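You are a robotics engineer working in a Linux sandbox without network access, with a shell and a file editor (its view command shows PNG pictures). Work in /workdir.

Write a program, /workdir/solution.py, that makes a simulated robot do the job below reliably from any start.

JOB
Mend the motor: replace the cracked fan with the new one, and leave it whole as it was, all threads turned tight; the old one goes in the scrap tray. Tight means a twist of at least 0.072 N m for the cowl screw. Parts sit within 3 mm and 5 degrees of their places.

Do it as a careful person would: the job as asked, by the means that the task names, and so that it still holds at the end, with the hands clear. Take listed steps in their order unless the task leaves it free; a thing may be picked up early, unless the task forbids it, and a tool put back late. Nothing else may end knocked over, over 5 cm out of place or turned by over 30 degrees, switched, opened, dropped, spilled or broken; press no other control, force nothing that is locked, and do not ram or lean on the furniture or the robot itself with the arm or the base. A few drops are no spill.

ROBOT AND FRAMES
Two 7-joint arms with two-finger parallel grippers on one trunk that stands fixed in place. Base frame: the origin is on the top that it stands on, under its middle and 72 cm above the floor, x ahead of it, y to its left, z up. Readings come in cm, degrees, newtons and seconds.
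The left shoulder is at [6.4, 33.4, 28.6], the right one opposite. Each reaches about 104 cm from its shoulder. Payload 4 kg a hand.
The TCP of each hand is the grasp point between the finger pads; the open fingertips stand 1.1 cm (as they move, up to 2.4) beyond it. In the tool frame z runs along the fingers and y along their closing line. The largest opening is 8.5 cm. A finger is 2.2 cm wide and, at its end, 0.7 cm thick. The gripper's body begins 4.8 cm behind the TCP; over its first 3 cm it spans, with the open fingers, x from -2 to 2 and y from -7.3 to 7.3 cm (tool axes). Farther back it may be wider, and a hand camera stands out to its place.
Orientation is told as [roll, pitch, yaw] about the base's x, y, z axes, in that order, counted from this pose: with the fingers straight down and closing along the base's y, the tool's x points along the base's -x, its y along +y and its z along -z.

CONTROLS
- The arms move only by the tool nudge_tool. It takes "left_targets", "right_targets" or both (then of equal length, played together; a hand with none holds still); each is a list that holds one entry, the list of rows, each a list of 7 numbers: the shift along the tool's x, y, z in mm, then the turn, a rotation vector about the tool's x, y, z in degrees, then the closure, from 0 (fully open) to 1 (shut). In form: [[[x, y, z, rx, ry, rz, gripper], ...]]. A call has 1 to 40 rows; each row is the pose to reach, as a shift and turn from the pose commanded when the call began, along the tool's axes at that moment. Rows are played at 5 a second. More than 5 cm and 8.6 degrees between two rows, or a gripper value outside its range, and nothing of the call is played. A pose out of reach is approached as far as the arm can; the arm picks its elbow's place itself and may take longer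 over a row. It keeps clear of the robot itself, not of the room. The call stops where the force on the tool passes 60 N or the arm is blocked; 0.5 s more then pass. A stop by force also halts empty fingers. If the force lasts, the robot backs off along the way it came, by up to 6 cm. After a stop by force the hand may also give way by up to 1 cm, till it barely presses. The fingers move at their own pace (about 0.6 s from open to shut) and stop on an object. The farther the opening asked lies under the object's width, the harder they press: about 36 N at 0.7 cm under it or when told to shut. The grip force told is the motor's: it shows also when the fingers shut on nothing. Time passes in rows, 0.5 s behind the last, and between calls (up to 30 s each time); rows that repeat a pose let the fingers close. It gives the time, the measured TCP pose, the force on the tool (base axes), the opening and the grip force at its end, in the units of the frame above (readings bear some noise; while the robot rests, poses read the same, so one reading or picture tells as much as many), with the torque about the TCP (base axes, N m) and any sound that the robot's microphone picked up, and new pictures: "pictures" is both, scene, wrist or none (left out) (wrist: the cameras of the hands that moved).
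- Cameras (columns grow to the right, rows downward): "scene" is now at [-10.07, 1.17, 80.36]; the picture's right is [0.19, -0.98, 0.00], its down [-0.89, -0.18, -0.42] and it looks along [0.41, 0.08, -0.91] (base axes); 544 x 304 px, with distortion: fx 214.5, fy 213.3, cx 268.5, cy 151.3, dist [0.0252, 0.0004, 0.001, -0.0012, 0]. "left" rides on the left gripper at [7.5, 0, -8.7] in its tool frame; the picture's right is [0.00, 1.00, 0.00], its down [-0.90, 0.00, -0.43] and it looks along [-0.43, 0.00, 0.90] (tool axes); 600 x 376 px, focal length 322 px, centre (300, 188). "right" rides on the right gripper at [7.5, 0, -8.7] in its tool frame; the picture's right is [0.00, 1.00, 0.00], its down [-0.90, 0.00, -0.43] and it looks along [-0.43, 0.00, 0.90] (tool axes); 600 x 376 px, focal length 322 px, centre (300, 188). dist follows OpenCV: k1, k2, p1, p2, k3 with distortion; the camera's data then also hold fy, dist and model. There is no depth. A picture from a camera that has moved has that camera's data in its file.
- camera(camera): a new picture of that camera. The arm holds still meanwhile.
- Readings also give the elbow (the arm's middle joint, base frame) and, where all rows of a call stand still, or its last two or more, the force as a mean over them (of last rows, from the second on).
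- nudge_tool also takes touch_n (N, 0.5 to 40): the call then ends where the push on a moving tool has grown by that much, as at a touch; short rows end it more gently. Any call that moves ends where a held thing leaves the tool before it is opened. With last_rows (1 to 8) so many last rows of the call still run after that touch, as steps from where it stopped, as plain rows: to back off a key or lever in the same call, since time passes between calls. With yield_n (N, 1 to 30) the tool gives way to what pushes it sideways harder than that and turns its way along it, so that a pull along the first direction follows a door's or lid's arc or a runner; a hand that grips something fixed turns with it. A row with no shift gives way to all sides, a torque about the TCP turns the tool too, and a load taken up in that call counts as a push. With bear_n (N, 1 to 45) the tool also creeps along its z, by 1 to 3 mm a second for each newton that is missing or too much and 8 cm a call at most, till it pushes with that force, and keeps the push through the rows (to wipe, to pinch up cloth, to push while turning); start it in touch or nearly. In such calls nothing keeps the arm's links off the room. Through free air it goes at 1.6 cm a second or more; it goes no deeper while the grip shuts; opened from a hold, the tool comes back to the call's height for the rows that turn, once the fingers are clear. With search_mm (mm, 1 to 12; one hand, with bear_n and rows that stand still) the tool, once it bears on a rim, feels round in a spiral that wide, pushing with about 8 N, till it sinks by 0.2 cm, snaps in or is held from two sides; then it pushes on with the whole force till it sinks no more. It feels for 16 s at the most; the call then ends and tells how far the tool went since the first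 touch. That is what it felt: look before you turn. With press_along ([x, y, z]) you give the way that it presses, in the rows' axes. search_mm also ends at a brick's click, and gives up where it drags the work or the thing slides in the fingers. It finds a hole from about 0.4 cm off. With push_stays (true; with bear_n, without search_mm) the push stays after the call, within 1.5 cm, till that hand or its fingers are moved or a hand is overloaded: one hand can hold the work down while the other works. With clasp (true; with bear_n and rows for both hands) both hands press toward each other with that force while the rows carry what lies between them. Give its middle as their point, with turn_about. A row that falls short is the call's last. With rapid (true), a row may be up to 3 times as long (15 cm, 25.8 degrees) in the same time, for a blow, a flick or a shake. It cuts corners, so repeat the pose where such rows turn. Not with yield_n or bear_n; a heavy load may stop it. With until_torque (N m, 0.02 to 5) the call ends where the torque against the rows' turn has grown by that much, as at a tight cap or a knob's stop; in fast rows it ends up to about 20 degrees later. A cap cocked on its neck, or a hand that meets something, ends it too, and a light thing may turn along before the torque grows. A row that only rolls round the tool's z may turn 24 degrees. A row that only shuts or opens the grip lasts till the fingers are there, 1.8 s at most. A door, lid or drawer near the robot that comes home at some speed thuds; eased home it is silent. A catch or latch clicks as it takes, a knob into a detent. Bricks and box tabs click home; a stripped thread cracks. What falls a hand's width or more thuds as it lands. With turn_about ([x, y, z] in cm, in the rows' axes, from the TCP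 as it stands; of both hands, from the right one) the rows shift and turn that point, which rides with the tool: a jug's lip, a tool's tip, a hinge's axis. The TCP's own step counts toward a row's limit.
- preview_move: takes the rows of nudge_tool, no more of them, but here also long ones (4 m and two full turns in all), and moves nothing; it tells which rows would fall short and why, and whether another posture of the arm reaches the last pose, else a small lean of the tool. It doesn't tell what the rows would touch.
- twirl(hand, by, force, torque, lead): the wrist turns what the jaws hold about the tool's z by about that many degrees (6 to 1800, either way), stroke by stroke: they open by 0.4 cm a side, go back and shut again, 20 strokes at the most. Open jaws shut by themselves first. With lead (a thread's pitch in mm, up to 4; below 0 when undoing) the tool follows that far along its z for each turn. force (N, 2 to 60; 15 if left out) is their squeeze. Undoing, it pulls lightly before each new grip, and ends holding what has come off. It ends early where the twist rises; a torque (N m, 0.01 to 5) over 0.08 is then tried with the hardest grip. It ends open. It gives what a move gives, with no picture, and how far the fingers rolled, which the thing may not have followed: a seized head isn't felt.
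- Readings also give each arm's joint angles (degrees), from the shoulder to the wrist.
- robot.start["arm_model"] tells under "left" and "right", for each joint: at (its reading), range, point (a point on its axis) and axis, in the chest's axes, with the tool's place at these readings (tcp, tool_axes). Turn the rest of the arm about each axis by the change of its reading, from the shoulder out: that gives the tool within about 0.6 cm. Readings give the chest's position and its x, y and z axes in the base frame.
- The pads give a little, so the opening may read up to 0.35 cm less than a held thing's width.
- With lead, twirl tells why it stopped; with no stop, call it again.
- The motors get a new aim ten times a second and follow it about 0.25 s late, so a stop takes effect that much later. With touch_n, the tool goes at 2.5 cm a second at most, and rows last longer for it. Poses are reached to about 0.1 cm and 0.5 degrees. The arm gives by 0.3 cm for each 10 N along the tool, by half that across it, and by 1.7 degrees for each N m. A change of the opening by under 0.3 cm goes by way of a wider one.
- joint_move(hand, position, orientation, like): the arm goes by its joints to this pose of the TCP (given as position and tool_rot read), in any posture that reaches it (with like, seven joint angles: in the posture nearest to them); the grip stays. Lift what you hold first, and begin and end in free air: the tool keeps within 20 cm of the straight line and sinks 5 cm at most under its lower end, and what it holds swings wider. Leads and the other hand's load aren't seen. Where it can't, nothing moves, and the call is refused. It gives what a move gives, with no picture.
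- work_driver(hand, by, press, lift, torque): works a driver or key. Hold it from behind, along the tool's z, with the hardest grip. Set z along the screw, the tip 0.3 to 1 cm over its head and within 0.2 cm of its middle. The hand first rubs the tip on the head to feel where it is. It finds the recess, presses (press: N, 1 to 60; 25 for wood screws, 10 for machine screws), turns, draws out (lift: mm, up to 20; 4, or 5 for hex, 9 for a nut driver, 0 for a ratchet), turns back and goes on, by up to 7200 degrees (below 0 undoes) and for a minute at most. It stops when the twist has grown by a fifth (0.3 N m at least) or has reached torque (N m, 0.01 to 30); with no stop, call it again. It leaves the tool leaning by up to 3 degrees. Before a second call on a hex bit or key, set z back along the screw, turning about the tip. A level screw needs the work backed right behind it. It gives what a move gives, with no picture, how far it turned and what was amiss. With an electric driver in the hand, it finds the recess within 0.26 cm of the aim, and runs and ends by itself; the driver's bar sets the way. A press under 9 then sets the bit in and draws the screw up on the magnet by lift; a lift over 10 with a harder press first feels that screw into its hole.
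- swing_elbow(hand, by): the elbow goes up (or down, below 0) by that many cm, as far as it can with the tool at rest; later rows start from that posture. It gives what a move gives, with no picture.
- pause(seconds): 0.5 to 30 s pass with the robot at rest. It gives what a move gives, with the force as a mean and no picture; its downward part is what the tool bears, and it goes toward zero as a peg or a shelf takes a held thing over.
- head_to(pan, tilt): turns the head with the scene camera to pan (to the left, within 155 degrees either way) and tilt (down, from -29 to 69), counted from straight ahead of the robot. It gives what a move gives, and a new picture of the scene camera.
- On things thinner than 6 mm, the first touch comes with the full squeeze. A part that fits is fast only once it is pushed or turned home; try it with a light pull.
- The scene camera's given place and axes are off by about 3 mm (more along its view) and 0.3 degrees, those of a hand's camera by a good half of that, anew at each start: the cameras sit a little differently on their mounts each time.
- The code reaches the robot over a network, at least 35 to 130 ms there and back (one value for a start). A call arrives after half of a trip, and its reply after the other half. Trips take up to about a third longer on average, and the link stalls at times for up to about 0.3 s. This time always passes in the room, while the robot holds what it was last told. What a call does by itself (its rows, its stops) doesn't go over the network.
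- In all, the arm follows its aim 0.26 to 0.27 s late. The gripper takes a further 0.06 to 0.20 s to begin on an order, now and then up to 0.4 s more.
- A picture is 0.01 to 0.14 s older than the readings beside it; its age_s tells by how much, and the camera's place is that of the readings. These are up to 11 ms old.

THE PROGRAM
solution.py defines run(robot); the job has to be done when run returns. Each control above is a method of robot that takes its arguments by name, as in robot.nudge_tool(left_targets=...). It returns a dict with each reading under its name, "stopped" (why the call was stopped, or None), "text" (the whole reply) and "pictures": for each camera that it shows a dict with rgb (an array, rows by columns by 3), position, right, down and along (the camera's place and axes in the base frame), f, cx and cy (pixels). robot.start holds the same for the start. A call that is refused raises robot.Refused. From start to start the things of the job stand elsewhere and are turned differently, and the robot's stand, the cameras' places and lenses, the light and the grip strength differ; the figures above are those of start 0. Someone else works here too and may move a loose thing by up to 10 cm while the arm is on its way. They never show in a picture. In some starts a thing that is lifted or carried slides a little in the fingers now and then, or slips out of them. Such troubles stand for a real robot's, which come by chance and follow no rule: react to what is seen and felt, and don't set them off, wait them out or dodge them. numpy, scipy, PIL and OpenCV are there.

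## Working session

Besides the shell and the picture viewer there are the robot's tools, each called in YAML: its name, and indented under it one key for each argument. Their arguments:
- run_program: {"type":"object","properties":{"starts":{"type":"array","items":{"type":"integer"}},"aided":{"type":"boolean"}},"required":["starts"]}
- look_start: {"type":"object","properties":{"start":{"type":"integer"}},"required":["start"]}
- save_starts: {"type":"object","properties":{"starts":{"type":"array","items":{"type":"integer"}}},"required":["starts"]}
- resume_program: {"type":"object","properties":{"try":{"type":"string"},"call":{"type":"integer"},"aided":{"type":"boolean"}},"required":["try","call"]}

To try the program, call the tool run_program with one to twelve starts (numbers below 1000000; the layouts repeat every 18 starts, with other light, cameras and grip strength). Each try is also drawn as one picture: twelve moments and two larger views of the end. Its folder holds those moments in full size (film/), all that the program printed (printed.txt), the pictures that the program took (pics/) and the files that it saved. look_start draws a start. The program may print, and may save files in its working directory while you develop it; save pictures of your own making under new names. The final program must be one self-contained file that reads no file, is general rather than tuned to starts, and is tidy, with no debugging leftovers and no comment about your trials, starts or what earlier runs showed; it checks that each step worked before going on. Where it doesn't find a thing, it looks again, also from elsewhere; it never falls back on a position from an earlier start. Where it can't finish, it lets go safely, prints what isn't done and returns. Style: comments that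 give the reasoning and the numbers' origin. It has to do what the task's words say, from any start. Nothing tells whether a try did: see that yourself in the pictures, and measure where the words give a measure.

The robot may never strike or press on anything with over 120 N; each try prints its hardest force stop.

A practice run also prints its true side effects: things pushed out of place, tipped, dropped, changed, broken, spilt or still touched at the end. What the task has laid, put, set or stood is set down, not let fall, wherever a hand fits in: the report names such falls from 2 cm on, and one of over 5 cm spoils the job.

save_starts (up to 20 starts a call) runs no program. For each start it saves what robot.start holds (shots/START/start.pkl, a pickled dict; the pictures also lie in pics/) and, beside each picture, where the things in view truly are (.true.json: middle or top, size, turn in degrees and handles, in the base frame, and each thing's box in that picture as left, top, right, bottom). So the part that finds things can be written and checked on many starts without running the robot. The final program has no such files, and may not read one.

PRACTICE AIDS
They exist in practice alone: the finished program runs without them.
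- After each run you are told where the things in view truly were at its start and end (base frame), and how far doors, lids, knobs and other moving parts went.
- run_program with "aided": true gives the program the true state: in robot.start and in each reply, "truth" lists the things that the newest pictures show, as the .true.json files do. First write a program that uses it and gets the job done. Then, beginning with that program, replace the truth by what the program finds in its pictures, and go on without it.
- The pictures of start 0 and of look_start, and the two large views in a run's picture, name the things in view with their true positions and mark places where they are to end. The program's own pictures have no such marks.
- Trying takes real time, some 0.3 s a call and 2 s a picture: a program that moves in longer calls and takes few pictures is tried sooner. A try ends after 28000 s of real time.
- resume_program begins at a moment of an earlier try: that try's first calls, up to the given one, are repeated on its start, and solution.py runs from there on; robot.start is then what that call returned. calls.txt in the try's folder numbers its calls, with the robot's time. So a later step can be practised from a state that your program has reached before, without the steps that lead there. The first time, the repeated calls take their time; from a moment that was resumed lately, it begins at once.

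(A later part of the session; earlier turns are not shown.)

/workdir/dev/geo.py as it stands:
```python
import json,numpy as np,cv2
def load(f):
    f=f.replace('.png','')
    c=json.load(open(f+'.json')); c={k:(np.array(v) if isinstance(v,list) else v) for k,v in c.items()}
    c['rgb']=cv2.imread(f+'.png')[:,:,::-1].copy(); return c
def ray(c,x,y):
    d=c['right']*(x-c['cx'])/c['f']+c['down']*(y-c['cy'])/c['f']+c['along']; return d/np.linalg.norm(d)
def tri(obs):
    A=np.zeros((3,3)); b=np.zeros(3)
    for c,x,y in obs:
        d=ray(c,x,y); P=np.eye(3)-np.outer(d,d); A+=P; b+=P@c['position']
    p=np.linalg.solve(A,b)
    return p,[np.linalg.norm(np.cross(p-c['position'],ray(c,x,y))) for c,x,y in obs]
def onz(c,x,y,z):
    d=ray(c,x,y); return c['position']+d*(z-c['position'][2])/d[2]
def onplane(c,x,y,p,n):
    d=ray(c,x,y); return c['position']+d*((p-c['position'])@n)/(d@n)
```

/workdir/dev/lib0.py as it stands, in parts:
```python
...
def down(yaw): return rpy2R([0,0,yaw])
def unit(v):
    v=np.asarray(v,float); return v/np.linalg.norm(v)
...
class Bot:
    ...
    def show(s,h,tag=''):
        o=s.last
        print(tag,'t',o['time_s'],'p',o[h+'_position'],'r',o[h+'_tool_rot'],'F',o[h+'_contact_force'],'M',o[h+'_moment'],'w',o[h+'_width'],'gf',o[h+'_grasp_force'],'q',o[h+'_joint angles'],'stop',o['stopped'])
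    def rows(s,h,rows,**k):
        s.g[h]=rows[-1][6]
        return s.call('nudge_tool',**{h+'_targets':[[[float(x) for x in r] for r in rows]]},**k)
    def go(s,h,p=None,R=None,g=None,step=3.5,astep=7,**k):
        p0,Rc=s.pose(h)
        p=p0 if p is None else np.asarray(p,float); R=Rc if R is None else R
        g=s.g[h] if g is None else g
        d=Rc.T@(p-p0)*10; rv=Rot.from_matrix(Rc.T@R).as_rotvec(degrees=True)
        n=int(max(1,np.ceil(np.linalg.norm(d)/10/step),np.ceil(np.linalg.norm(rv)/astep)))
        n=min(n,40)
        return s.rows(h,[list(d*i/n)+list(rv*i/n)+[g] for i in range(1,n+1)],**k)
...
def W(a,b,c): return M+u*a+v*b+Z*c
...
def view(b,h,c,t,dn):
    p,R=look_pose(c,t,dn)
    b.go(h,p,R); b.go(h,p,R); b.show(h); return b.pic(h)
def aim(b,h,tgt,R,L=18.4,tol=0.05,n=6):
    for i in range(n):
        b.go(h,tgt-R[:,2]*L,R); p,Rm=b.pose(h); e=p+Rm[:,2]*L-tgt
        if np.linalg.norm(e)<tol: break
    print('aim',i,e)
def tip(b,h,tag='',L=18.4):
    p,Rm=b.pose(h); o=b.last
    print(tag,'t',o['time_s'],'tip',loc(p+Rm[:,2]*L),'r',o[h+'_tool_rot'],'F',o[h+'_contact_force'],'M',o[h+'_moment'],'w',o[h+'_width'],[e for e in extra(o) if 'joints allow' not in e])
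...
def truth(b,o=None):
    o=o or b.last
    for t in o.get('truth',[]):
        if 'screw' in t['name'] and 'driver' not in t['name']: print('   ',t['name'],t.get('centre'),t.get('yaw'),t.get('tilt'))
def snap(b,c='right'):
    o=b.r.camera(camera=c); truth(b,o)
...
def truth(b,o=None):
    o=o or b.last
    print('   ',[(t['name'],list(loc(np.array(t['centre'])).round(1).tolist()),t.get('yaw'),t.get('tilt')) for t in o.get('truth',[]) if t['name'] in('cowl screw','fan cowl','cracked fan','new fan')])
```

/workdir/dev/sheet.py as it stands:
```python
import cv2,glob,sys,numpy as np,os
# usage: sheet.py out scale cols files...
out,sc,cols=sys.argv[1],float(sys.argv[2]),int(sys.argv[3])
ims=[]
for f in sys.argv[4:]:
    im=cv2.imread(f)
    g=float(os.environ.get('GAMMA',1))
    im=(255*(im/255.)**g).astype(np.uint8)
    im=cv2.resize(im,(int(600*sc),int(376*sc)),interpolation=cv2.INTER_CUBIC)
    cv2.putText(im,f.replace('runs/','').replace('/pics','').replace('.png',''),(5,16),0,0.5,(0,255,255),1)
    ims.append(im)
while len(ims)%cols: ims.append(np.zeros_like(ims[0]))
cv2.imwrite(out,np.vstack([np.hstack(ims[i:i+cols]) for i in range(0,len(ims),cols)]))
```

run_program:
  starts: [0,36]
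  aided: true

```text
start 0: the program ran to its end; ended at 76 s after 46 calls; force stops 0; side effects: ret cowl is still touched; picture: runs/012_start0/film.png
truly, at the start (base frame, cm): new fan middle [25.9, 0.1, 1.1], turned -24.0 degrees; fan cowl middle [37.5, 12.0, 14.7], turned 45.0 degrees; cowl screw middle [33.4, 7.9, 12.5], turned 45.0 degrees; cowl screw middle [41.6, 16.1, 12.5], turned 45.0 degrees; cracked fan middle [37.5, 12.0, 14.0], turned 45.0 degrees; scrap tray top [10.1, 13.0, 0.4], turned -26.0 degrees; electric cross screwdriver middle [51.5, 36.2, 15.9], turned 45.0 degrees; way bar (green end pushed in: it drives in; red: o middle [51.2, 36.5, 10.8], slid to -0.5 (shut -0.5, open 0.5); leaflet middle [34.4, 47.5, 13.3], turned 34.0 degrees
truly, at the end (base frame, cm): new fan middle [25.9, 0.1, 1.1], turned -24.0 degrees; fan cowl middle [37.5, 12.0, 22.3], turned 45.0 degrees; cowl screw middle [33.4, 7.9, 20.1], turned -176.0 degrees; cowl screw middle [41.6, 16.1, 20.1], turned -100.0 degrees; cracked fan middle [37.5, 12.0, 14.0], turned 45.0 degrees; scrap tray top [10.1, 13.0, 0.4], turned -26.0 degrees; electric cross screwdriver middle [51.4, 36.2, 15.9], turned 45.0 degrees; way bar (green end pushed in: it drives in; red: o middle [51.2, 36.5, 10.8], slid to -0.5 (shut -0.5, open 0.5); electric cross screwdriver shaft middle [51.6, 36.1, 5.5], turned to 6841.0 degrees (shut 0.0, open 360.0); scrap tray middle [10.1, 13.0, 2.0], turned 64.0 degrees; leaflet middle [34.4, 47.5, 13.3], turned 34.0 degrees
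truly, parts that move: way bar (green end pushed in: it drives in; red: o slides from -5 (shut) to 5 (open) mm: -5 at the start, -5 to -5 on the way, -5 at the end; electric cross screwdriver shaft turns from 0 (shut) to 360 (open) degrees: 6841 at the start, 6841 to 6841 on the way, 6841 at the end
bear t 30.2 tip [ 5.86  0.06 13.74] r [-0.2, -0.4, 134.7] F [-2.0, -0.1, 9.1] M [0.13, 0.3, -0.02] w 4.29 []
aim 1 [0.04 0.   0.01]
 t 36.7 tip [-5.77 -0.03 13.81] r [-0.1, 0.1, 134.8] F [0.6, -0.1, -3.1] M [-0.03, -0.02, 0.0] w 4.29 []
bear t 43.3 tip [-5.73  0.05 13.81] r [-0.2, -0.2, 134.8] F [-0.6, 1.0, 10.2] M [0.28, 0.27, -0.03] w 4.29 []
aim 2 [ 0.   -0.02  0.02]
put t 56.3 tip [27.03  7.06  0.96] r [0.1, 0.1, 135.3] F [0.2, 0.6, -1.8] M [-0.02, 0.05, -0.01] w 4.29 ["stopped in row 3 (left hand): the force on the tool changed by as much as was asked; the commanded pose now lies on the row's line, as far along as the tool got"]
    [('new fan', [-16.6, -0.2, 1.1], -24.0, 0), ('fan cowl', [0.0, 0.0, 14.7], 45.0, 0), ('cowl screw', [-5.8, 0.0, 13.0], -176.0, 0), ('cowl screw', [5.8, -0.0, 13.0], -100.0, 0), ('cracked fan', [0.0, 0.0, 14.0], 45.0, 0)]
aim 3 [-0.02 -0.02  0.02]
    [('new fan', [-16.6, -0.2, 1.1], -24.0, 0), ('fan cowl', [0.0, 0.0, 14.7], 45.0, 0), ('cowl screw', [-5.8, 0.0, 13.0], -176.0, 0), ('cowl screw', [5.8, -0.0, 13.0], -100.0, 0), ('cracked fan', [0.0, 0.0, 14.0], 45.0, 0)]
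 t 67.9 p [37.5, 12.01, 18.4] r [-0.1, 0.1, 134.9] F [-1.1, -0.1, 0.3] M [0.06, -0.02, -0.01] w 2.81 gf 35.6 q [28.1, 18.2, -6.9, 109.7, 2.8, 52.2, 8.6] stop None
    [('new fan', [-16.6, -0.2, 1.1], -24.0, 0), ('fan cowl', [0.0, 0.0, 14.7], 45.0, 0), ('cowl screw', [-5.8, 0.0, 13.0], -176.0, 0), ('cowl screw', [5.8, -0.0, 13.0], -100.0, 0), ('cracked fan', [0.0, 0.0, 14.0], 45.0, 0)]
lift t 69.6 tip [ 0.01  0.04 18.67] r [-0.1, 0.1, 134.9] F [0.4, 0.3, -1.2] M [-0.02, -0.02, -0.01] w 2.81 []
lift t 71.3 tip [-0.01  0.04 18.97] r [-0.1, 0.1, 134.9] F [0.0, 0.4, -0.4] M [0.01, -0.01, -0.01] w 2.81 []
lift t 72.9 tip [-0.02  0.02 19.27] r [-0.1, 0.1, 134.9] F [0.2, -0.1, -0.9] M [-0.03, 0.0, 0.0] w 2.81 []
lift t 74.5 tip [-0.04  0.01 19.59] r [-0.1, 0.1, 134.9] F [0.7, 0.1, -1.3] M [0.01, -0.01, -0.01] w 2.81 []
    [('new fan', [-16.6, -0.2, 1.1], -24.0, 0), ('fan cowl', [0.0, 0.0, 15.9], 45.0, 0), ('cowl screw', [-5.8, 0.0, 13.7], -176.0, 0), ('cowl screw', [5.8, -0.0, 13.7], -100.0, 0), ('cracked fan', [0.0, 0.0, 14.0], 45.0, 0)]
lift t 75.7 tip [-0.07 -0.04 26.01] r [-0.1, 0.1, 134.9] F [-0.3, 0.2, -1.0] M [0.02, -0.02, 0.02] w 2.81 []
    [('new fan', [-16.6, -0.2, 1.1], -24.0, 0), ('fan cowl', [0.0, 0.0, 22.3], 45.0, 0), ('cowl screw', [-5.8, 0.0, 20.1], -176.0, 0), ('cowl screw', [5.8, -0.0, 20.1], -100.0, 0), ('cracked fan', [0.0, 0.0, 14.0], 45.0, 0)]

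start 36: the program ran to its end; ended at 60 s after 66 calls; force stops 0; side effects: none; picture: runs/012_start36/film.png
truly, at the start (base frame, cm): new fan middle [25.9, 0.1, 1.1], turned -24.0 degrees; fan cowl middle [37.5, 12.0, 14.7], turned 45.0 degrees; cowl screw middle [33.4, 7.9, 12.5], turned 45.0 degrees; cowl screw middle [41.6, 16.1, 12.5], turned 45.0 degrees; cracked fan middle [37.5, 12.0, 14.0], turned 45.0 degrees; scrap tray top [10.1, 13.0, 0.4], turned -26.0 degrees; electric cross screwdriver middle [51.5, 36.2, 15.9], turned 45.0 degrees; way bar (green end pushed in: it drives in; red: o middle [51.2, 36.5, 10.8], slid to -0.5 (shut -0.5, open 0.5); leaflet middle [34.4, 47.5, 13.3], turned 34.0 degrees; electric cross screwdriver shaft middle [51.6, 36.1, 5.5], turned to -0.0 degrees (shut 0.0, open 360.0)
truly, at the end (base frame, cm): new fan middle [25.9, 0.1, 1.1], turned -24.0 degrees; fan cowl middle [37.5, 12.0, 14.7], turned 45.0 degrees; cowl screw middle [33.4, 7.9, 12.5], turned 45.0 degrees; cowl screw middle [41.6, 16.1, 12.5], turned 45.0 degrees; cracked fan middle [37.5, 12.0, 14.0], turned 45.0 degrees; scrap tray top [10.1, 13.0, 0.4], turned -26.0 degrees; electric cross screwdriver middle [51.5, 36.2, 15.9], turned 45.0 degrees; way bar (green end pushed in: it drives in; red: o middle [51.2, 36.5, 10.8], slid to -0.5 (shut -0.5, open 0.5); electric cross screwdriver shaft middle [51.6, 36.1, 5.5], turned to -0.0 degrees (shut 0.0, open 360.0); scrap tray middle [10.1, 13.0, 2.0], turned 64.0 degrees; leaflet middle [34.4, 47.5, 13.3], turned 34.0 degrees
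truly, parts that move: way bar (green end pushed in: it drives in; red: o slides from -5 (shut) to 5 (open) mm: -5 at the start, -5 to -5 on the way, -5 at the end; electric cross screwdriver shaft turns from 0 (shut) to 360 (open) degrees: -0 at the start, -0 to -0 on the way, -0 at the end
axis 0
 0.8  0.9  2.0  2.0  2.5  2.5  2.5  2.5  2.5  1.2  1.3  0.4  0.4 -0.7  0.4  0.4
 0.1  0.1 -1.0 -0.8 -0.9 -0.9 -0.9 -0.9 -0.9 -0.9 -1.0 -1.0 -1.0  0.1 -1.1 -1.1
-0.8 -0.7 -0.9 -0.9 -1.3 -1.4 -1.3 -1.3 -1.3 -1.4 -1.4 -1.1 -1.1 -1.1 -1.2 -1.2
 0.0  0.0  0.0  0.0  0.0  0.0  0.0  0.0  0.0  0.0  0.0  0.0  0.0  0.0  0.0  0.0
 0.1  0.1  0.1  0.1  0.1  0.1  0.1  0.1  0.1  0.1  0.1  0.1  0.1  0.1  0.1  0.1
axis 1
 0.2  0.4  0.4  0.4  0.0  0.0  0.0  1.4  1.3  1.3  1.3  1.3  1.1  1.2  1.2  1.2
 0.1  1.1  0.9  1.1  1.7  2.1  2.1  0.9  0.9  0.9  0.9  0.0 -1.0 -0.9 -0.9 -0.9
-1.2 -1.2 -1.3 -2.1 -1.1 -1.3 -1.3 -2.4 -2.3 -2.3 -2.3 -1.1 -1.3 -1.1 -1.2 -1.2
 0.0  0.0  0.0  0.0  0.0  0.0  0.0  0.0  0.0  0.0  0.0  0.0  0.0  0.0  0.0  0.0
 0.1  0.1  0.1  0.1  0.1  0.1  0.1  0.1  0.1  0.1  0.1  0.1  0.1  0.1  0.1  0.1
axis 2
 0.0  0.1  0.0 -0.1  0.0 -0.1  0.0  0.1 -0.2 -0.1  1.1  1.0  1.1  1.0  0.9  0.9
 0.0 -0.1  0.0  1.2  0.1 -0.1 -0.0 -0.1 -1.1 -1.0 -0.6 -0.7  0.2  0.3  0.4  0.4
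-1.0 -1.0 -0.4  0.2  0.1  1.1  1.1  0.1 -0.0  0.2 -0.9 -0.8 -2.2 -3.0 -3.0 -3.0
 0.0  0.0  0.0  0.0  0.0  0.0  0.0  0.0  0.0  0.0  0.0  0.0  0.0  0.0  0.0  0.0
 0.1  0.1  0.1  0.1  0.1  0.1  0.1  0.1  0.1  0.1  0.1  0.1  0.1  0.1  0.1  0.1
axis 3
 0.4  0.6  0.6  0.6  0.6  0.6  0.7  0.8  0.7  0.7  0.7  0.7  0.4  0.4  0.4  0.4
 0.3  0.3 -0.7 -0.6 -0.6 -0.5  0.3  0.2  0.1  0.1  0.1 -0.4 -0.3 -0.3 -0.3 -0.3
-2.5 -2.2 -2.4 -2.2 -2.3 -2.3 -1.1 -1.1 -1.1 -1.1 -1.1 -1.3 -1.4 -1.4 -1.4 -1.4
 0.0  0.5  0.5  0.5  0.5  0.5  0.5  0.5  0.5  0.5  0.5  0.1  0.0  0.0  0.0  0.0
 0.2  0.2  0.2  0.2  0.2  0.2  0.2  0.2  0.2  0.2  0.2  0.2  0.1  0.1  0.1  0.1
```

```bash
cd /workdir; GAMMA=0.7 python3 dev/sheet.py v/a.png 1.2 2 $(ls runs/012_start0/pics/*.png | tail -n 4)
```

```text
(no output)
```

View /workdir/v/a.png

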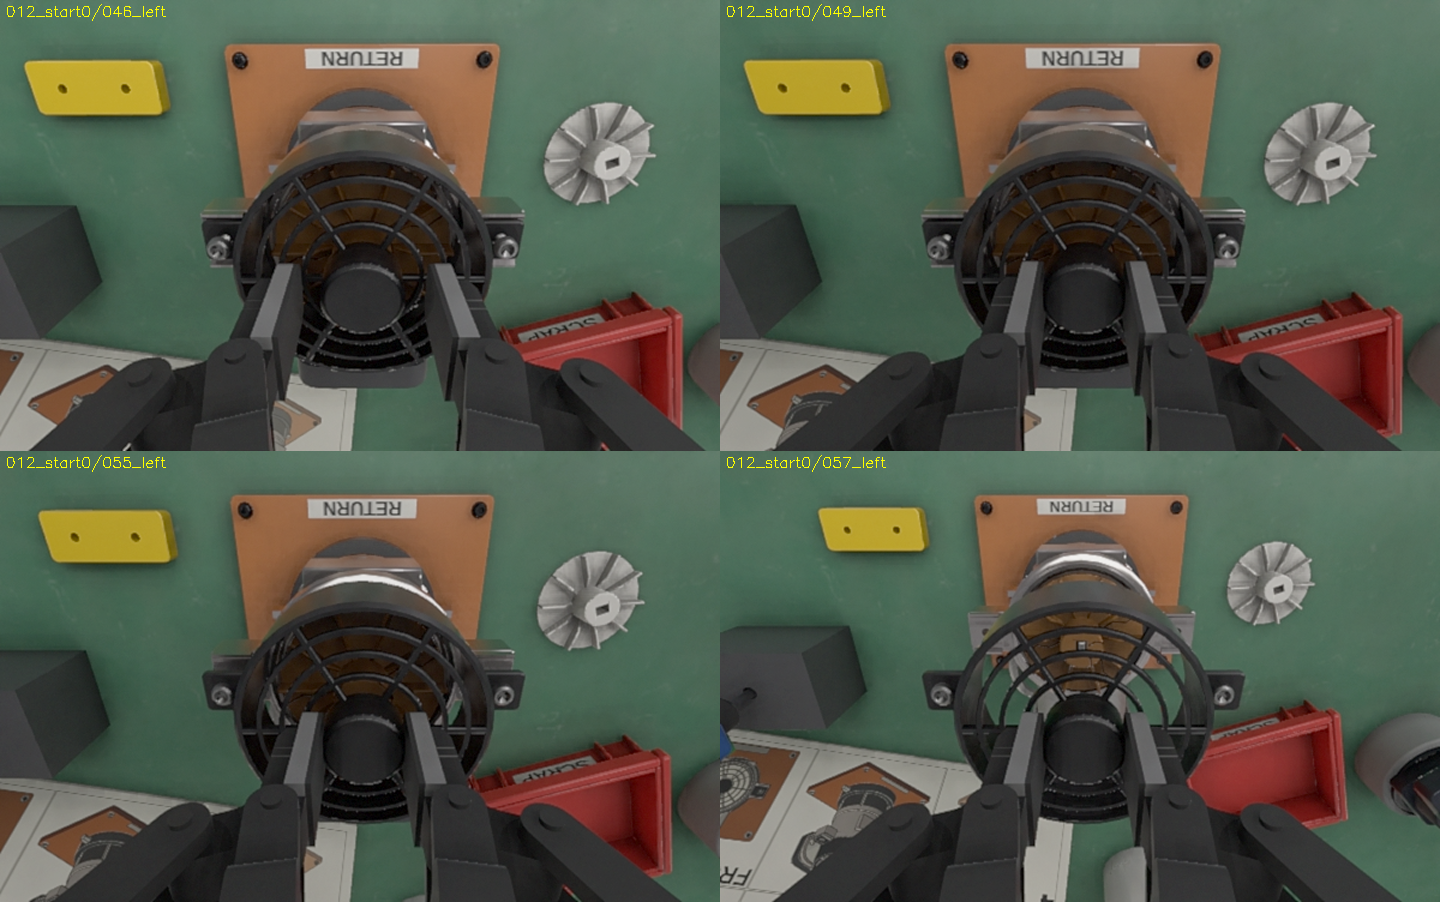

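```bash
cd /workdir; cat dev/lib0.py > solution.py; cat >> solution.py <<'E'
def run(robot):
    b=Bot(robot); h='left'; R=down(135); b.g[h]=1
    b.go(h,W(-28,0,28),R); b.go(h,W(-28,0,7.5),R); aim(b,h,W(-28,0,7.2),R,L=0,n=2)
    b.rows(h,[[0,0,i*0.6,0,0,0,1] for i in range(1,31)],touch_n=3); tip(b,h,'down',L=0); snap(b,h)
    b.rows(h,[[0]*6+[0.5]]*2); b.go(h,W(-28,0,12),R); snap(b,h); b.go(h,W(-28,0,28),R)
    view(b,h,W(0,0,29),W(0,1,14),v); truth(b)
    view(b,h,W(0,-9,27),W(0,1,14),v)
    b.go(h,W(0,0,21),R,g=0.5); aim(b,h,W(0,0,16.6),R,L=0); snap(b,h)
    b.rows(h,[[0]*6+[1]]*2); b.show(h); snap(b,h)
    for i in range(8):
        b.rows(h,[[0,0,-j*1,0,0,0,1] for j in [1,2,3,3,3]]); tip(b,h,'lift',L=0)
    snap(b,h)
    b.go(h,W(0,0,26),R); tip(b,h,'lift',L=0); snap(b,h)
    view(b,h,W(0,0,29),W(0,1,14),v); truth(b)
    view(b,h,W(0,-9,27),W(0,1,14),v)
E
```

```text
(no output)
```

resume_program:
  try: "012_start0"
  call: 46
  aided: true

```text
start 0: the program ran to its end; ended at 125 s after 43 calls; force stops 0; side effects: ret fan old is still touched; picture: runs/013_start0/film.png
truly, at the start (base frame, cm): new fan middle [25.9, 0.1, 1.1], turned -24.0 degrees; fan cowl middle [37.5, 12.0, 14.7], turned 45.0 degrees; cowl screw middle [33.4, 7.9, 12.5], turned 45.0 degrees; cowl screw middle [41.6, 16.1, 12.5], turned 45.0 degrees; cracked fan middle [37.5, 12.0, 14.0], turned 45.0 degrees; scrap tray top [10.1, 13.0, 0.4], turned -26.0 degrees; electric cross screwdriver middle [51.5, 36.2, 15.9], turned 45.0 degrees; way bar (green end pushed in: it drives in; red: o middle [51.2, 36.5, 10.8], slid to -0.5 (shut -0.5, open 0.5); leaflet middle [34.4, 47.5, 13.3], turned 34.0 degrees
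truly, at the end (base frame, cm): new fan middle [25.9, 0.1, 1.1], turned -24.0 degrees; fan cowl middle [17.7, -7.7, 2.3], turned 45.0 degrees; cowl screw middle [21.8, -3.5, 0.7], turned -163.0 degrees; cracked fan middle [36.9, 12.5, 17.5], turned 45.0 degrees; scrap tray top [10.1, 13.0, 0.4], turned -26.0 degrees; electric cross screwdriver middle [51.4, 36.4, 15.9], turned 45.0 degrees; scrap tray middle [10.1, 13.0, 2.0], turned 64.0 degrees; leaflet middle [34.4, 47.5, 13.3], turned 34.0 degrees
truly, parts that move: way bar (green end pushed in: it drives in; red: o slides from -5 (shut) to 5 (open) mm: -5 at the start, -5 to -5 on the way, -5 at the end; electric cross screwdriver shaft turns from 0 (shut) to 360 (open) degrees: 6730.4 at the start, 6730.4 to 6730.4 on the way, 6730.4 at the end
, [-33.7, 0.1, 0.7], 135.0, 0), ('cowl screw', [-22.1, 0.1, 0.7], -163.0, 0), ('cracked fan', [0.0, 0.0, 14.0], 45.0, 0)]
 t 105.6 p [37.47, 12.05, 16.65] r [0.0, 0.0, 134.7] F [-0.9, -0.2, 0.2] M [0.01, 0.01, 0.0] w 2.41 gf 35.7 q [34.4, 19.5, 1.1, 111.5, -0.4, 48.9, 12.3] stop None
    [('new fan', [-16.6, -0.2, 1.1], -24.0, 0), ('fan cowl', [-27.9, 0.1, 2.3], 45.0, 0), ('cowl screw', [-33.7, 0.1, 0.7], 135.0, 0), ('cowl screw', [-22.1, 0.1, 0.7], -163.0, 0), ('cracked fan', [0.0, 0.0, 14.0], 45.0, 0)]
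lift t 107.3 tip [ 0.    0.07 16.89] r [-0.1, 0.0, 134.7] F [-0.8, -0.4, -0.5] M [0.0, 0.01, -0.02] w 2.41 []
lift t 108.9 tip [-0.    0.03 17.17] r [-0.1, 0.0, 134.7] F [0.1, -0.4, 0.2] M [0.0, -0.02, 0.02] w 2.41 []
lift t 110.5 tip [-0.01  0.03 17.53] r [-0.1, 0.0, 134.7] F [-0.2, 0.2, -0.5] M [0.01, -0.01, -0.01] w 2.41 []
lift t 112.2 tip [-0.01  0.09 17.83] r [-0.1, 0.0, 134.7] F [-0.5, -0.2, 0.1] M [-0.01, 0.01, -0.01] w 2.41 []
lift t 113.8 tip [ 0.06  0.02 18.19] r [0.0, 0.0, 134.7] F [-0.9, -0.6, -0.1] M [-0.04, 0.02, -0.02] w 2.41 []
lift t 115.4 tip [ 0.05  0.06 18.38] r [0.0, 0.0, 134.7] F [-0.5, -0.3, -0.3] M [-0.05, 0.0, 0.02] w 2.41 []
lift t 117.0 tip [ 0.04  0.07 18.66] r [-0.1, 0.0, 134.7] F [0.3, 0.5, 0.2] M [-0.02, 0.0, 0.01] w 2.41 []
lift t 118.6 tip [-0.03  0.01 18.98] r [-0.1, 0.0, 134.7] F [-0.4, -0.2, -0.2] M [0.02, 0.01, 0.0] w 2.41 []
    [('new fan', [-16.6, -0.2, 1.1], -24.0, 0), ('fan cowl', [-27.9, 0.1, 2.3], 45.0, 0), ('cowl screw', [-33.7, 0.1, 0.7], 135.0, 0), ('cowl screw', [-22.1, 0.1, 0.7], -163.0, 0), ('cracked fan', [0.0, 0.0, 16.3], 45.0, 0)]
lift t 120.0 tip [ 0.11  0.08 26.04] r [0.3, 0.0, 135.3] F [-0.1, 0.4, -0.6] M [0.02, 0.01, -0.01] w 2.41 []
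    [('new fan', [-16.6, -0.2, 1.1], -24.0, 0), ('fan cowl', [-27.9, 0.1, 2.3], 45.0, 0), ('cowl screw', [-33.7, 0.1, 0.7], 135.0, 0), ('cowl screw', [-22.1, 0.1, 0.7], -163.0, 0), ('cracked fan', [0.1, 0.1, 23.4], 46.0, 0)]
 t 122.4 p [34.82, 14.65, 18.12] r [-0.3, 21.5, 135.0] F [0.1, 0.1, 0.2] M [-0.04, -0.02, 0.03] w 2.41 gf 35.6 q [26.1, 3.4, -0.5, 135.5, -17.5, 21.4, 33.7] stop None
    [('new fan', [-16.6, -0.2, 1.1], -24.0, 0), ('fan cowl', [-27.9, 0.1, 2.3], 45.0, 0), ('cowl screw', [-33.7, 0.1, 0.7], 135.0, 0), ('cowl screw', [-22.1, 0.1, 0.7], -163.0, 0), ('cracked fan', [0.0, 2.8, 15.7], 45.0, 21)]
 t 125.0 p [37.34, 12.07, 20.1] r [0.4, -12.3, 135.1] F [0.3, 0.3, 0.1] M [-0.01, 0.02, -0.01] w 2.41 gf 35.3 q [36.3, 24.5, 1.9, 97.3, 1.1, 70.4, 9.9] stop None
```

```bash
cd /workdir; ls runs/013_start0/pics/*.png | xargs -n1 basename | tr '\n' ' '; GAMMA=0.7 python3 dev/sheet.py v/a.png 1 3 $(ls runs/013_start0/pics/*.png | tail -n 10 | sed 5d)
```

```text
058_left.png 066_left.png 069_left.png 074_left.png 077_left.png 086_left.png 089_left.png 100_left.png 102_left.png 105_left.png 109_left.png 
```

View /workdir/v/a.png

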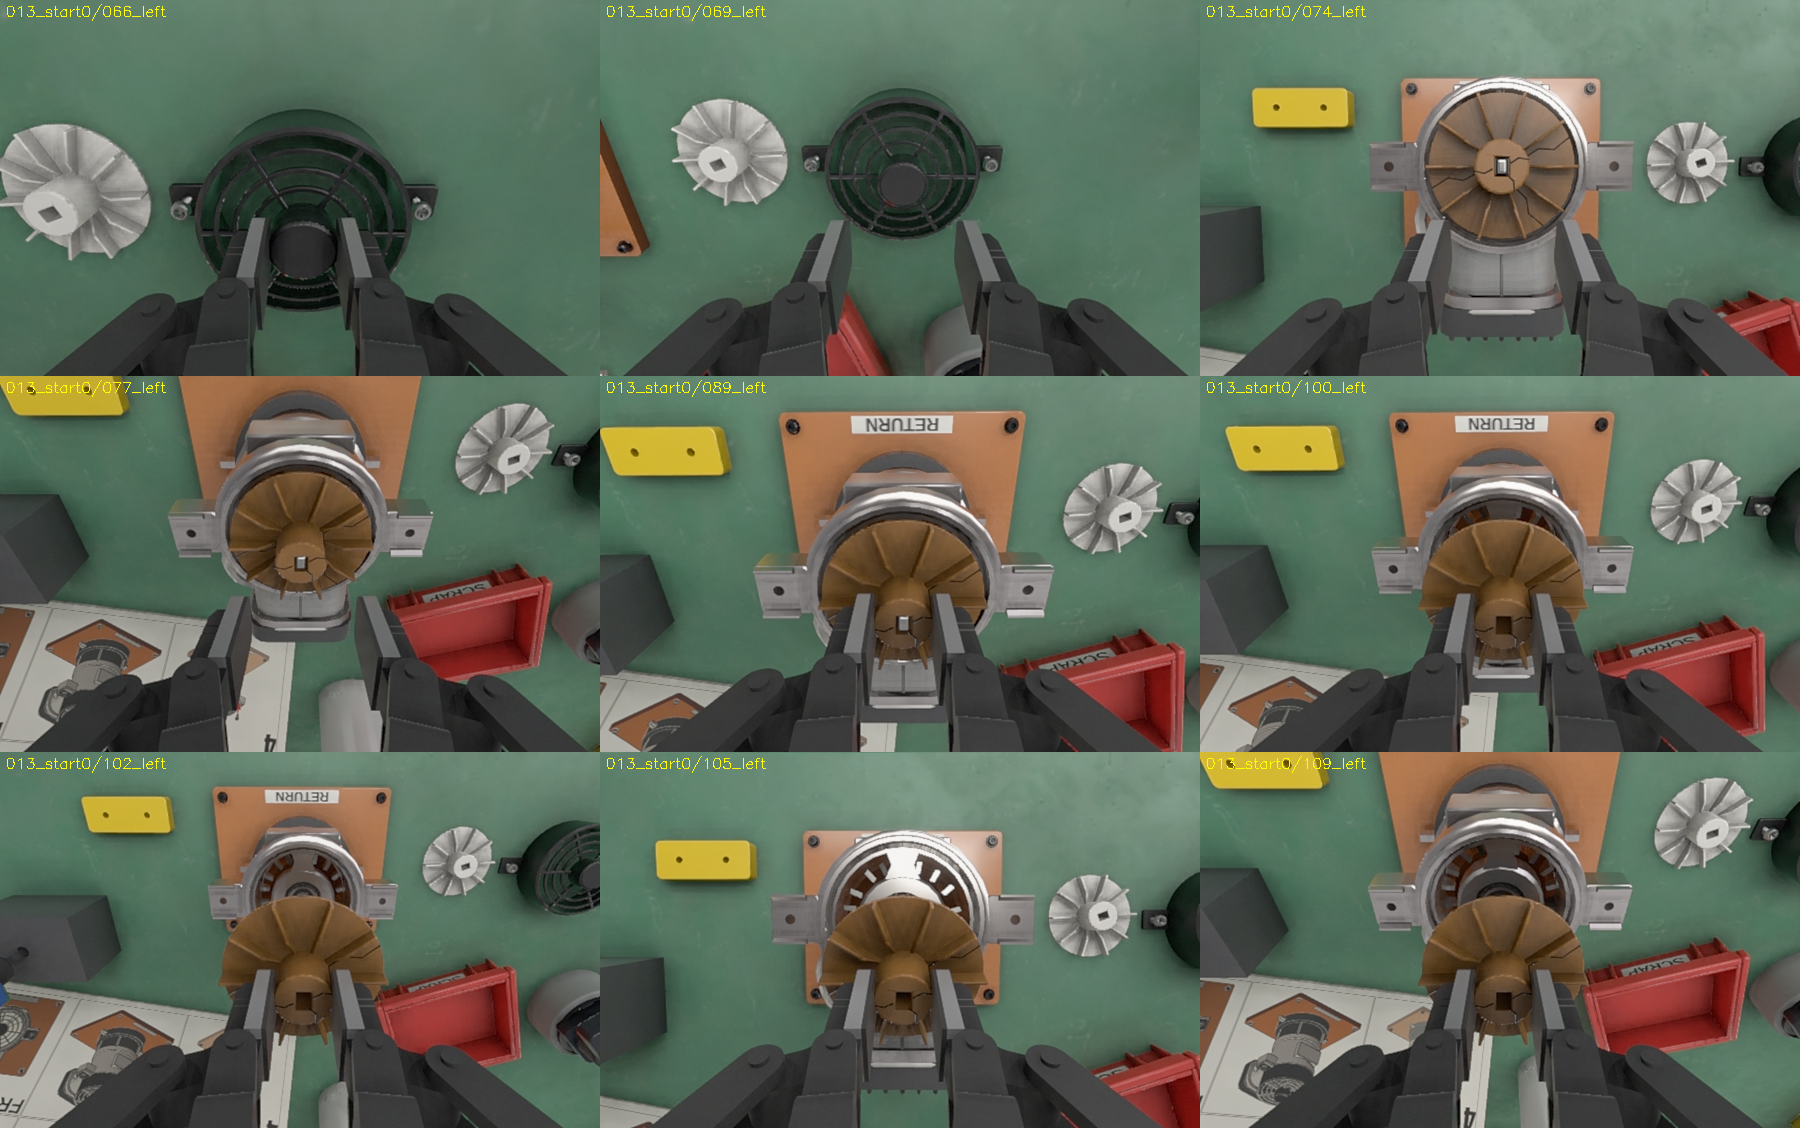

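```bash
cd /workdir; tail -n 9 runs/013_start0/calls.txt | tr '\n' ';'; grep -v "new fan" runs/013_start0/printed.txt | head -n 6 | cut -c1-200; cat dev/lib0.py > solution.py; cat >> solution.py <<'E'
def run(robot):
    b=Bot(robot); h='left'; R=down(135); b.g[h]=1
    b.go(h,W(-17,19,26),R); b.go(h,W(-16,18,15),R)
    Rt=Rot.from_rotvec(np.cross(Z,unit([7,-20,0]))*np.radians(7)).as_matrix()@R
    b.go(h,[12,11.5,6],Rt); b.show(h)
    b.rows(h,[[0,0,i*1.5,0,0,0,1] for i in range(1,31)],touch_n=3); tip(b,h,'down',L=0); b.show(h); snap(b,h)
    b.rows(h,[[0]*6+[0.5]]*2); b.go(h,[12,11.5,15],Rt); snap(b,h); b.go(h,W(-16,10,28),R)
    view(b,h,W(0,0,29),W(0,1,14),v)
    view(b,h,W(0,-9,27),W(0,1,14),v)
    b.go(h,W(-16.6,0,28),R)
    Rf=down(156)
    b.go(h,W(-16.6,-0.2,10),Rf,g=0.5); aim(b,h,W(-16.6,-0.2,3.7),Rf,L=0); snap(b,h)
    b.rows(h,[[0]*6+[1]]*2); b.show(h); snap(b,h)
    b.go(h,W(-16.6,0,22),Rf); b.go(h,W(0,0,22),R); aim(b,h,W(0,0,19.3),R,L=0); snap(b,h)
    b.rows(h,[[0,0,i*0.8,0,0,0,1] for i in range(1,41)],touch_n=4); tip(b,h,'down',L=0); snap(b,h)
E
```

```text
81 118.7 s camera;82 120.0 s nudge_tool;83 120.1 s camera;84 121.6 s nudge_tool;85 122.4 s nudge_tool;86 122.5 s camera;87 124.2 s nudge_tool;88 125.0 s nudge_tool;89 125.1 s camera;aim 1 [ 0.06  0.05 -0.02]
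down t 87.7 tip [-27.99  -0.01   6.01] r [0.1, -0.1, 135.1] F [0.4, -0.2, 0.2] M [0.03, -0.05, 0.0] w 2.8 ["stopped in row 24 (left hand): the force on the tool changed by as much as was asked; the co
 t 95.4 p [34.77, 14.67, 18.07] r [0.1, 21.6, 135.0] F [-0.9, 0.4, -0.5] M [-0.01, -0.02, 0.01] w 4.23 gf 0.1 q [23.9, 3.5, -2.1, 135.5, -18.9, 21.6, 35.4] stop None
 t 98.0 p [37.34, 12.08, 19.96] r [0.2, -12.0, 135.0] F [-0.5, 0.9, 0.2] M [0.01, -0.01, -0.01] w 4.23 gf 0.0 q [36.6, 24.4, 2.2, 97.7, 1.1, 69.9, 10.0] stop None
aim 5 [-0.02  0.06  0.05]
 t 105.6 p [37.47, 12.05, 16.65] r [0.0, 0.0, 134.7] F [-0.9, -0.2, 0.2] M [0.01, 0.01, 0.0] w 2.41 gf 35.7 q [34.4, 19.5, 1.1, 111.5, -0.4, 48.9, 12.3] stop None
```

```bash
cd /workdir; sed -i 's/Rf=down(156)/Rf=down(66)/' solution.py
```

```text
(no output)
```

resume_program:
  try: "013_start0"
  call: 83
  aided: true

```text
start 0: the program ran to its end; ended at 164 s after 34 calls; force stops 0; side effects: ret fan is still touched; picture: runs/014_start0/film.png
truly, at the start (base frame, cm): new fan middle [25.9, 0.1, 1.1], turned -24.0 degrees; fan cowl middle [37.5, 12.0, 14.7], turned 45.0 degrees; cowl screw middle [33.4, 7.9, 12.5], turned 45.0 degrees; cowl screw middle [41.6, 16.1, 12.5], turned 45.0 degrees; cracked fan middle [37.5, 12.0, 14.0], turned 45.0 degrees; scrap tray top [10.1, 13.0, 0.4], turned -26.0 degrees; electric cross screwdriver middle [51.5, 36.2, 15.9], turned 45.0 degrees; way bar (green end pushed in: it drives in; red: o middle [51.2, 36.5, 10.8], slid to -0.5 (shut -0.5, open 0.5); leaflet middle [34.4, 47.5, 13.3], turned 34.0 degrees
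truly, at the end (base frame, cm): new fan middle [37.5, 12.0, 14.0], turned 45.0 degrees; fan cowl middle [17.7, -7.7, 2.3], turned 45.0 degrees; cowl screw middle [21.8, -3.5, 0.7], turned -163.0 degrees; cracked fan middle [12.3, 11.9, 1.5], turned 53.0 degrees; scrap tray top [10.3, 12.9, 0.4], turned -26.0 degrees; electric cross screwdriver middle [51.4, 36.4, 15.9], turned 45.0 degrees; scrap tray middle [10.3, 12.9, 2.0], turned 64.0 degrees; leaflet middle [34.4, 47.5, 13.3], turned 34.0 degrees
truly, parts that move: way bar (green end pushed in: it drives in; red: o slides from -5 (shut) to 5 (open) mm: -5 at the start, -5 to -5 on the way, -5 at the end; electric cross screwdriver shaft turns from 0 (shut) to 360 (open) degrees: 6730.4 at the start, 6730.4 to 6730.4 on the way, 6730.4 at the end
6] M [-0.03, -0.01, 0.03] w 2.4 gf 35.8 q [63.0, 25.2, -13.8, 139.4, 13.7, 23.5, -43.6] stop None
down t 127.1 tip [-18.29  17.83   5.07] r [-3.1, -6.1, 134.9] F [-0.6, -0.7, -0.2] M [0.05, -0.01, 0.01] w 2.4 ["stopped in row 8 (left hand): the force on the tool changed by as much as was asked; the commanded pose now lies on the row's line, as far along as the tool got"]
 t 127.1 p [11.96, 11.67, 5.07] r [-3.1, -6.1, 134.9] F [-0.6, -0.7, -0.2] M [0.05, -0.01, 0.01] w 2.4 gf 35.8 q [64.2, 26.9, -12.5, 140.1, 14.7, 21.0, -44.5] stop stopped in row 8 (left hand): the force on the tool changed by as much as was asked; the commanded pose now lies on the row's line, as far along as the tool got
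    [('new fan', [-16.6, -0.2, 1.1], -24.0, 0), ('fan cowl', [-27.9, 0.1, 2.3], 45.0, 0), ('cracked fan', [-18.2, 17.9, 2.5], 46.0, 17)]
    [('new fan', [-16.6, -0.2, 1.1], -24.0, 0), ('fan cowl', [-27.9, 0.1, 2.3], 45.0, 0), ('cracked fan', [-17.9, 17.7, 1.5], 53.0, 0)]
 t 134.5 p [34.86, 14.61, 18.18] r [0.0, 21.3, 135.2] F [0.0, -0.9, -0.5] M [0.01, 0.01, -0.03] w 4.24 gf 0.0 q [27.3, 3.4, 1.1, 135.2, -18.1, 22.1, 34.3] stop None
 t 137.2 p [37.31, 12.03, 19.99] r [0.1, -12.4, 134.9] F [-0.5, -0.3, 0.9] M [0.0, 0.02, -0.01] w 4.24 gf 0.1 q [37.4, 24.6, 3.0, 97.3, 1.0, 70.4, 10.1] stop None
aim 2 [ 0.01 -0.    0.03]
    [('new fan', [-16.6, -0.2, 1.1], -24.0, 0), ('fan cowl', [-27.9, 0.1, 2.3], 45.0, 0), ('cowl screw', [-22.1, 0.1, 0.7], -163.0, 0), ('cracked fan', [-17.9, 17.7, 1.5], 53.0, 0)]
 t 146.2 p [25.91, 0.13, 3.71] r [0.0, 0.0, 65.7] F [0.1, 0.8, 0.0] M [0.0, -0.03, -0.02] w 2.4 gf 35.5 q [50.2, 36.4, -11.7, 117.8, 15.4, 27.2, 40.8] stop None
    [('new fan', [-16.6, -0.2, 1.1], -24.0, 0), ('fan cowl', [-27.9, 0.1, 2.3], 45.0, 0), ('cowl screw', [-22.1, 0.1, 0.7], -163.0, 0), ('cracked fan', [-17.9, 17.7, 1.5], 53.0, 0)]
aim 5 [0.05 0.05 0.06]
    [('new fan', [0.1, -0.1, 16.8], 45.0, 1), ('fan cowl', [-27.9, 0.1, 2.3], 45.0, 0), ('cowl screw', [-22.1, 0.1, 0.7], -163.0, 0), ('cracked fan', [-17.9, 17.7, 1.5], 53.0, 0)]
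down t 164.1 tip [ 0.03  0.04 16.6 ] r [0.6, 0.1, 134.9] F [-0.3, 0.5, 1.1] M [0.02, 0.0, 0.0] w 2.4 ["stopped in row 38 (left hand): the force on the tool changed by as much as was asked; the commanded pose now lies on the row's line, as far along as the tool got"]
    [('new fan', [0.0, 0.0, 14.0], 45.0, 1), ('fan cowl', [-27.9, 0.1, 2.3], 45.0, 0), ('cowl screw', [-22.1, 0.1, 0.7], -163.0, 0), ('cracked fan', [-17.9, 17.7, 1.5], 53.0, 0)]
```

```bash
cd /workdir; grep -v "new fan" runs/014_start0/printed.txt | head -n 6 | cut -c1-200;  GAMMA=0.7 python3 dev/sheet.py v/a.png 1 3 $(ls runs/014_start0/pics/*.png | tail -n 8)
```

```text
 t 124.8 p [11.99, 11.52, 5.98] r [-3.1, -6.0, 134.9] F [0.1, 0.5, -0.6] M [-0.03, -0.01, 0.03] w 2.4 gf 35.8 q [63.0, 25.2, -13.8, 139.4, 13.7, 23.5, -43.6] stop None
down t 127.1 tip [-18.29  17.83   5.07] r [-3.1, -6.1, 134.9] F [-0.6, -0.7, -0.2] M [0.05, -0.01, 0.01] w 2.4 ["stopped in row 8 (left hand): the force on the tool changed by as much as was asked; th
 t 127.1 p [11.96, 11.67, 5.07] r [-3.1, -6.1, 134.9] F [-0.6, -0.7, -0.2] M [0.05, -0.01, 0.01] w 2.4 gf 35.8 q [64.2, 26.9, -12.5, 140.1, 14.7, 21.0, -44.5] stop stopped in row 8 (left hand): the fo
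 t 134.5 p [34.86, 14.61, 18.18] r [0.0, 21.3, 135.2] F [0.0, -0.9, -0.5] M [0.01, 0.01, -0.03] w 4.24 gf 0.0 q [27.3, 3.4, 1.1, 135.2, -18.1, 22.1, 34.3] stop None
 t 137.2 p [37.31, 12.03, 19.99] r [0.1, -12.4, 134.9] F [-0.5, -0.3, 0.9] M [0.0, 0.02, -0.01] w 4.24 gf 0.1 q [37.4, 24.6, 3.0, 97.3, 1.0, 70.4, 10.1] stop None
aim 2 [ 0.01 -0.    0.03]
```

View /workdir/v/a.png

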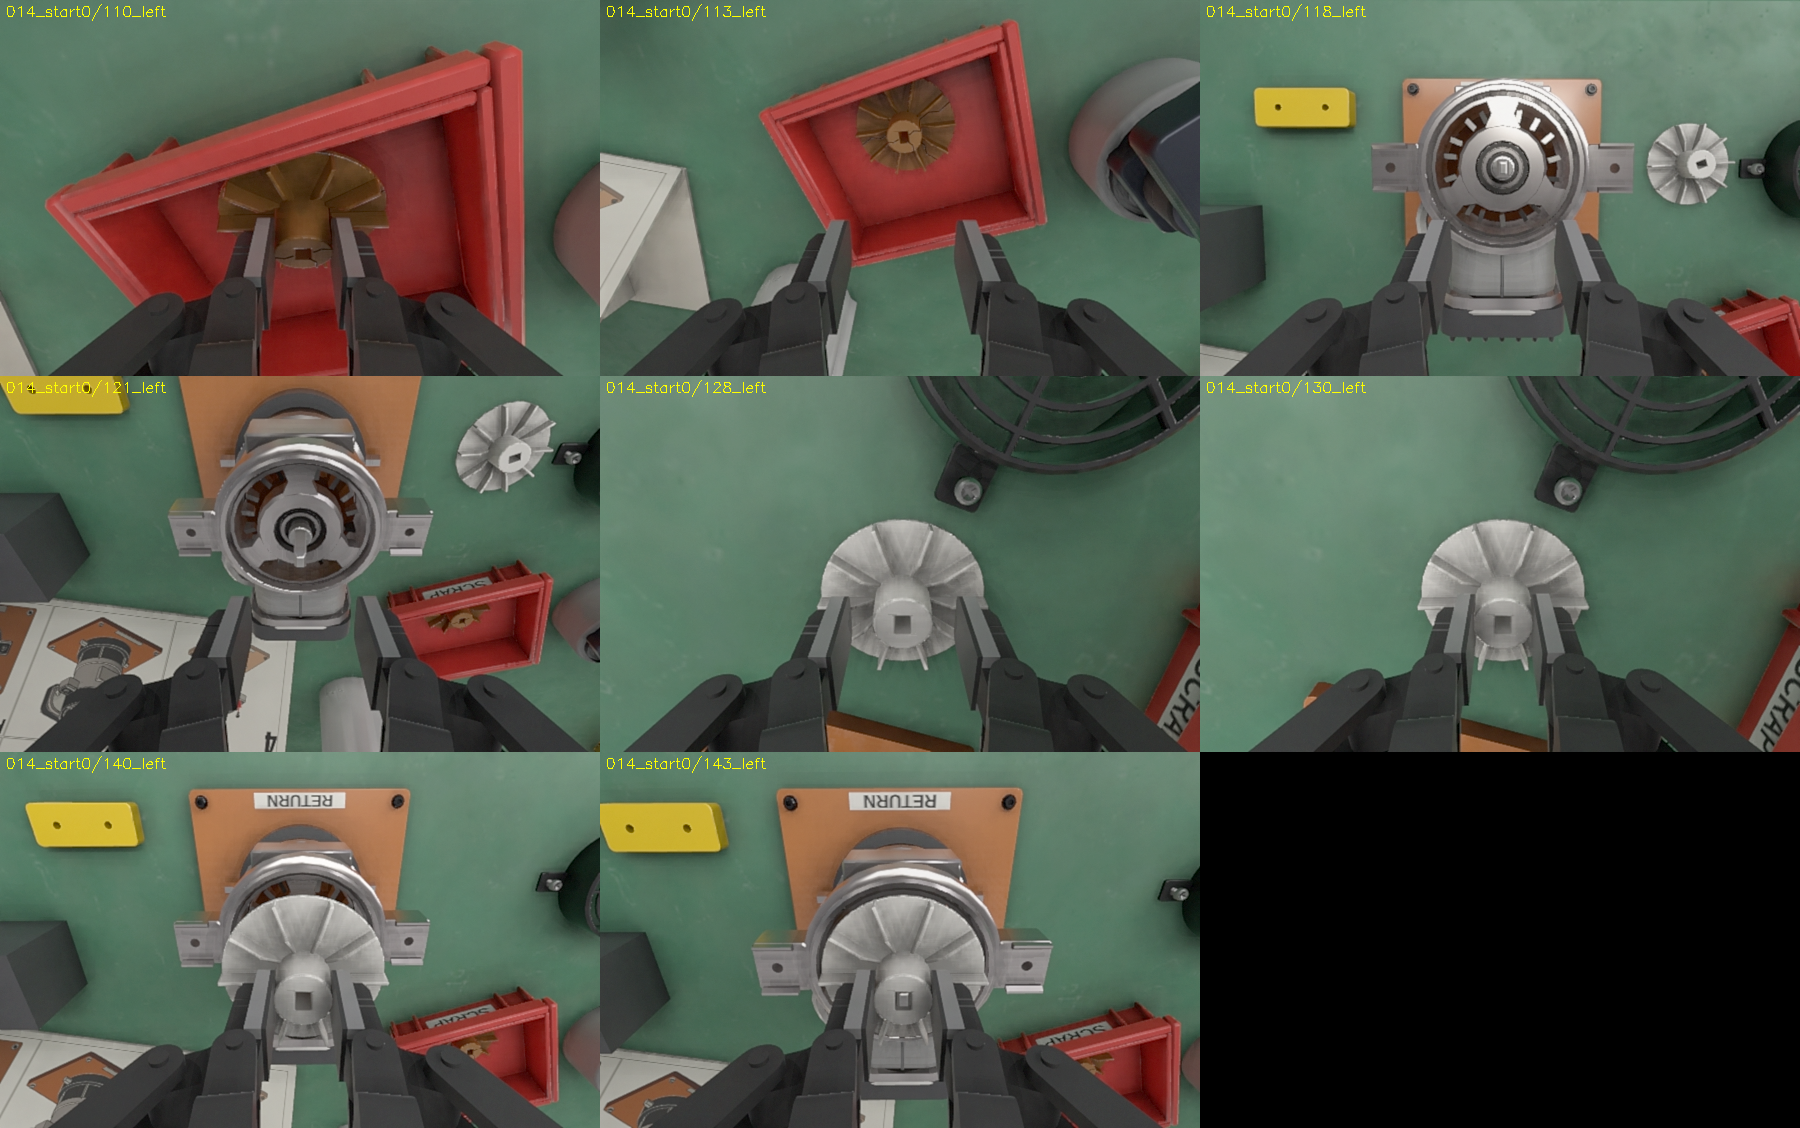

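```bash
cd /workdir; cat > dev/m3.py <<'E'
import sys; sys.path.insert(0,'dev')
from geo import *
from lib0 import *
A=load('runs/014_start0/pics/118_left'); B=load('runs/014_start0/pics/121_left'); C=load('runs/014_start0/pics/143_left')
ims=[cv2.resize((255*(c['rgb'][y:y+110,x:x+150,::-1]/255.)**0.7).astype(np.uint8),None,fx=4,fy=4,interpolation=cv2.INTER_CUBIC) for c,x,y in [(A,300,110),(B,300,100),(C,320,160)]]
D=load('runs/010_start36/pics/'+sorted(os.listdir('runs/010_start36/pics'))[-3]); E=load('runs/004_start0/pics/025_left'); F=load('runs/011_start0/pics/'+sorted(os.listdir('runs/011_start0/pics'))[-1])
ims2=[cv2.resize((255*(c['rgb'][y:y+165,x:x+225,::-1]/255.)**0.6).astype(np.uint8),(600,440),interpolation=cv2.INTER_CUBIC) for c,x,y in [(D,190,60),(E,375,30),(F,190,60)]]
cv2.imwrite('v/a.png',np.vstack([np.hstack(ims),np.hstack(ims2)]))
E
python3 dev/m3.py
```

```text
(no output)
```

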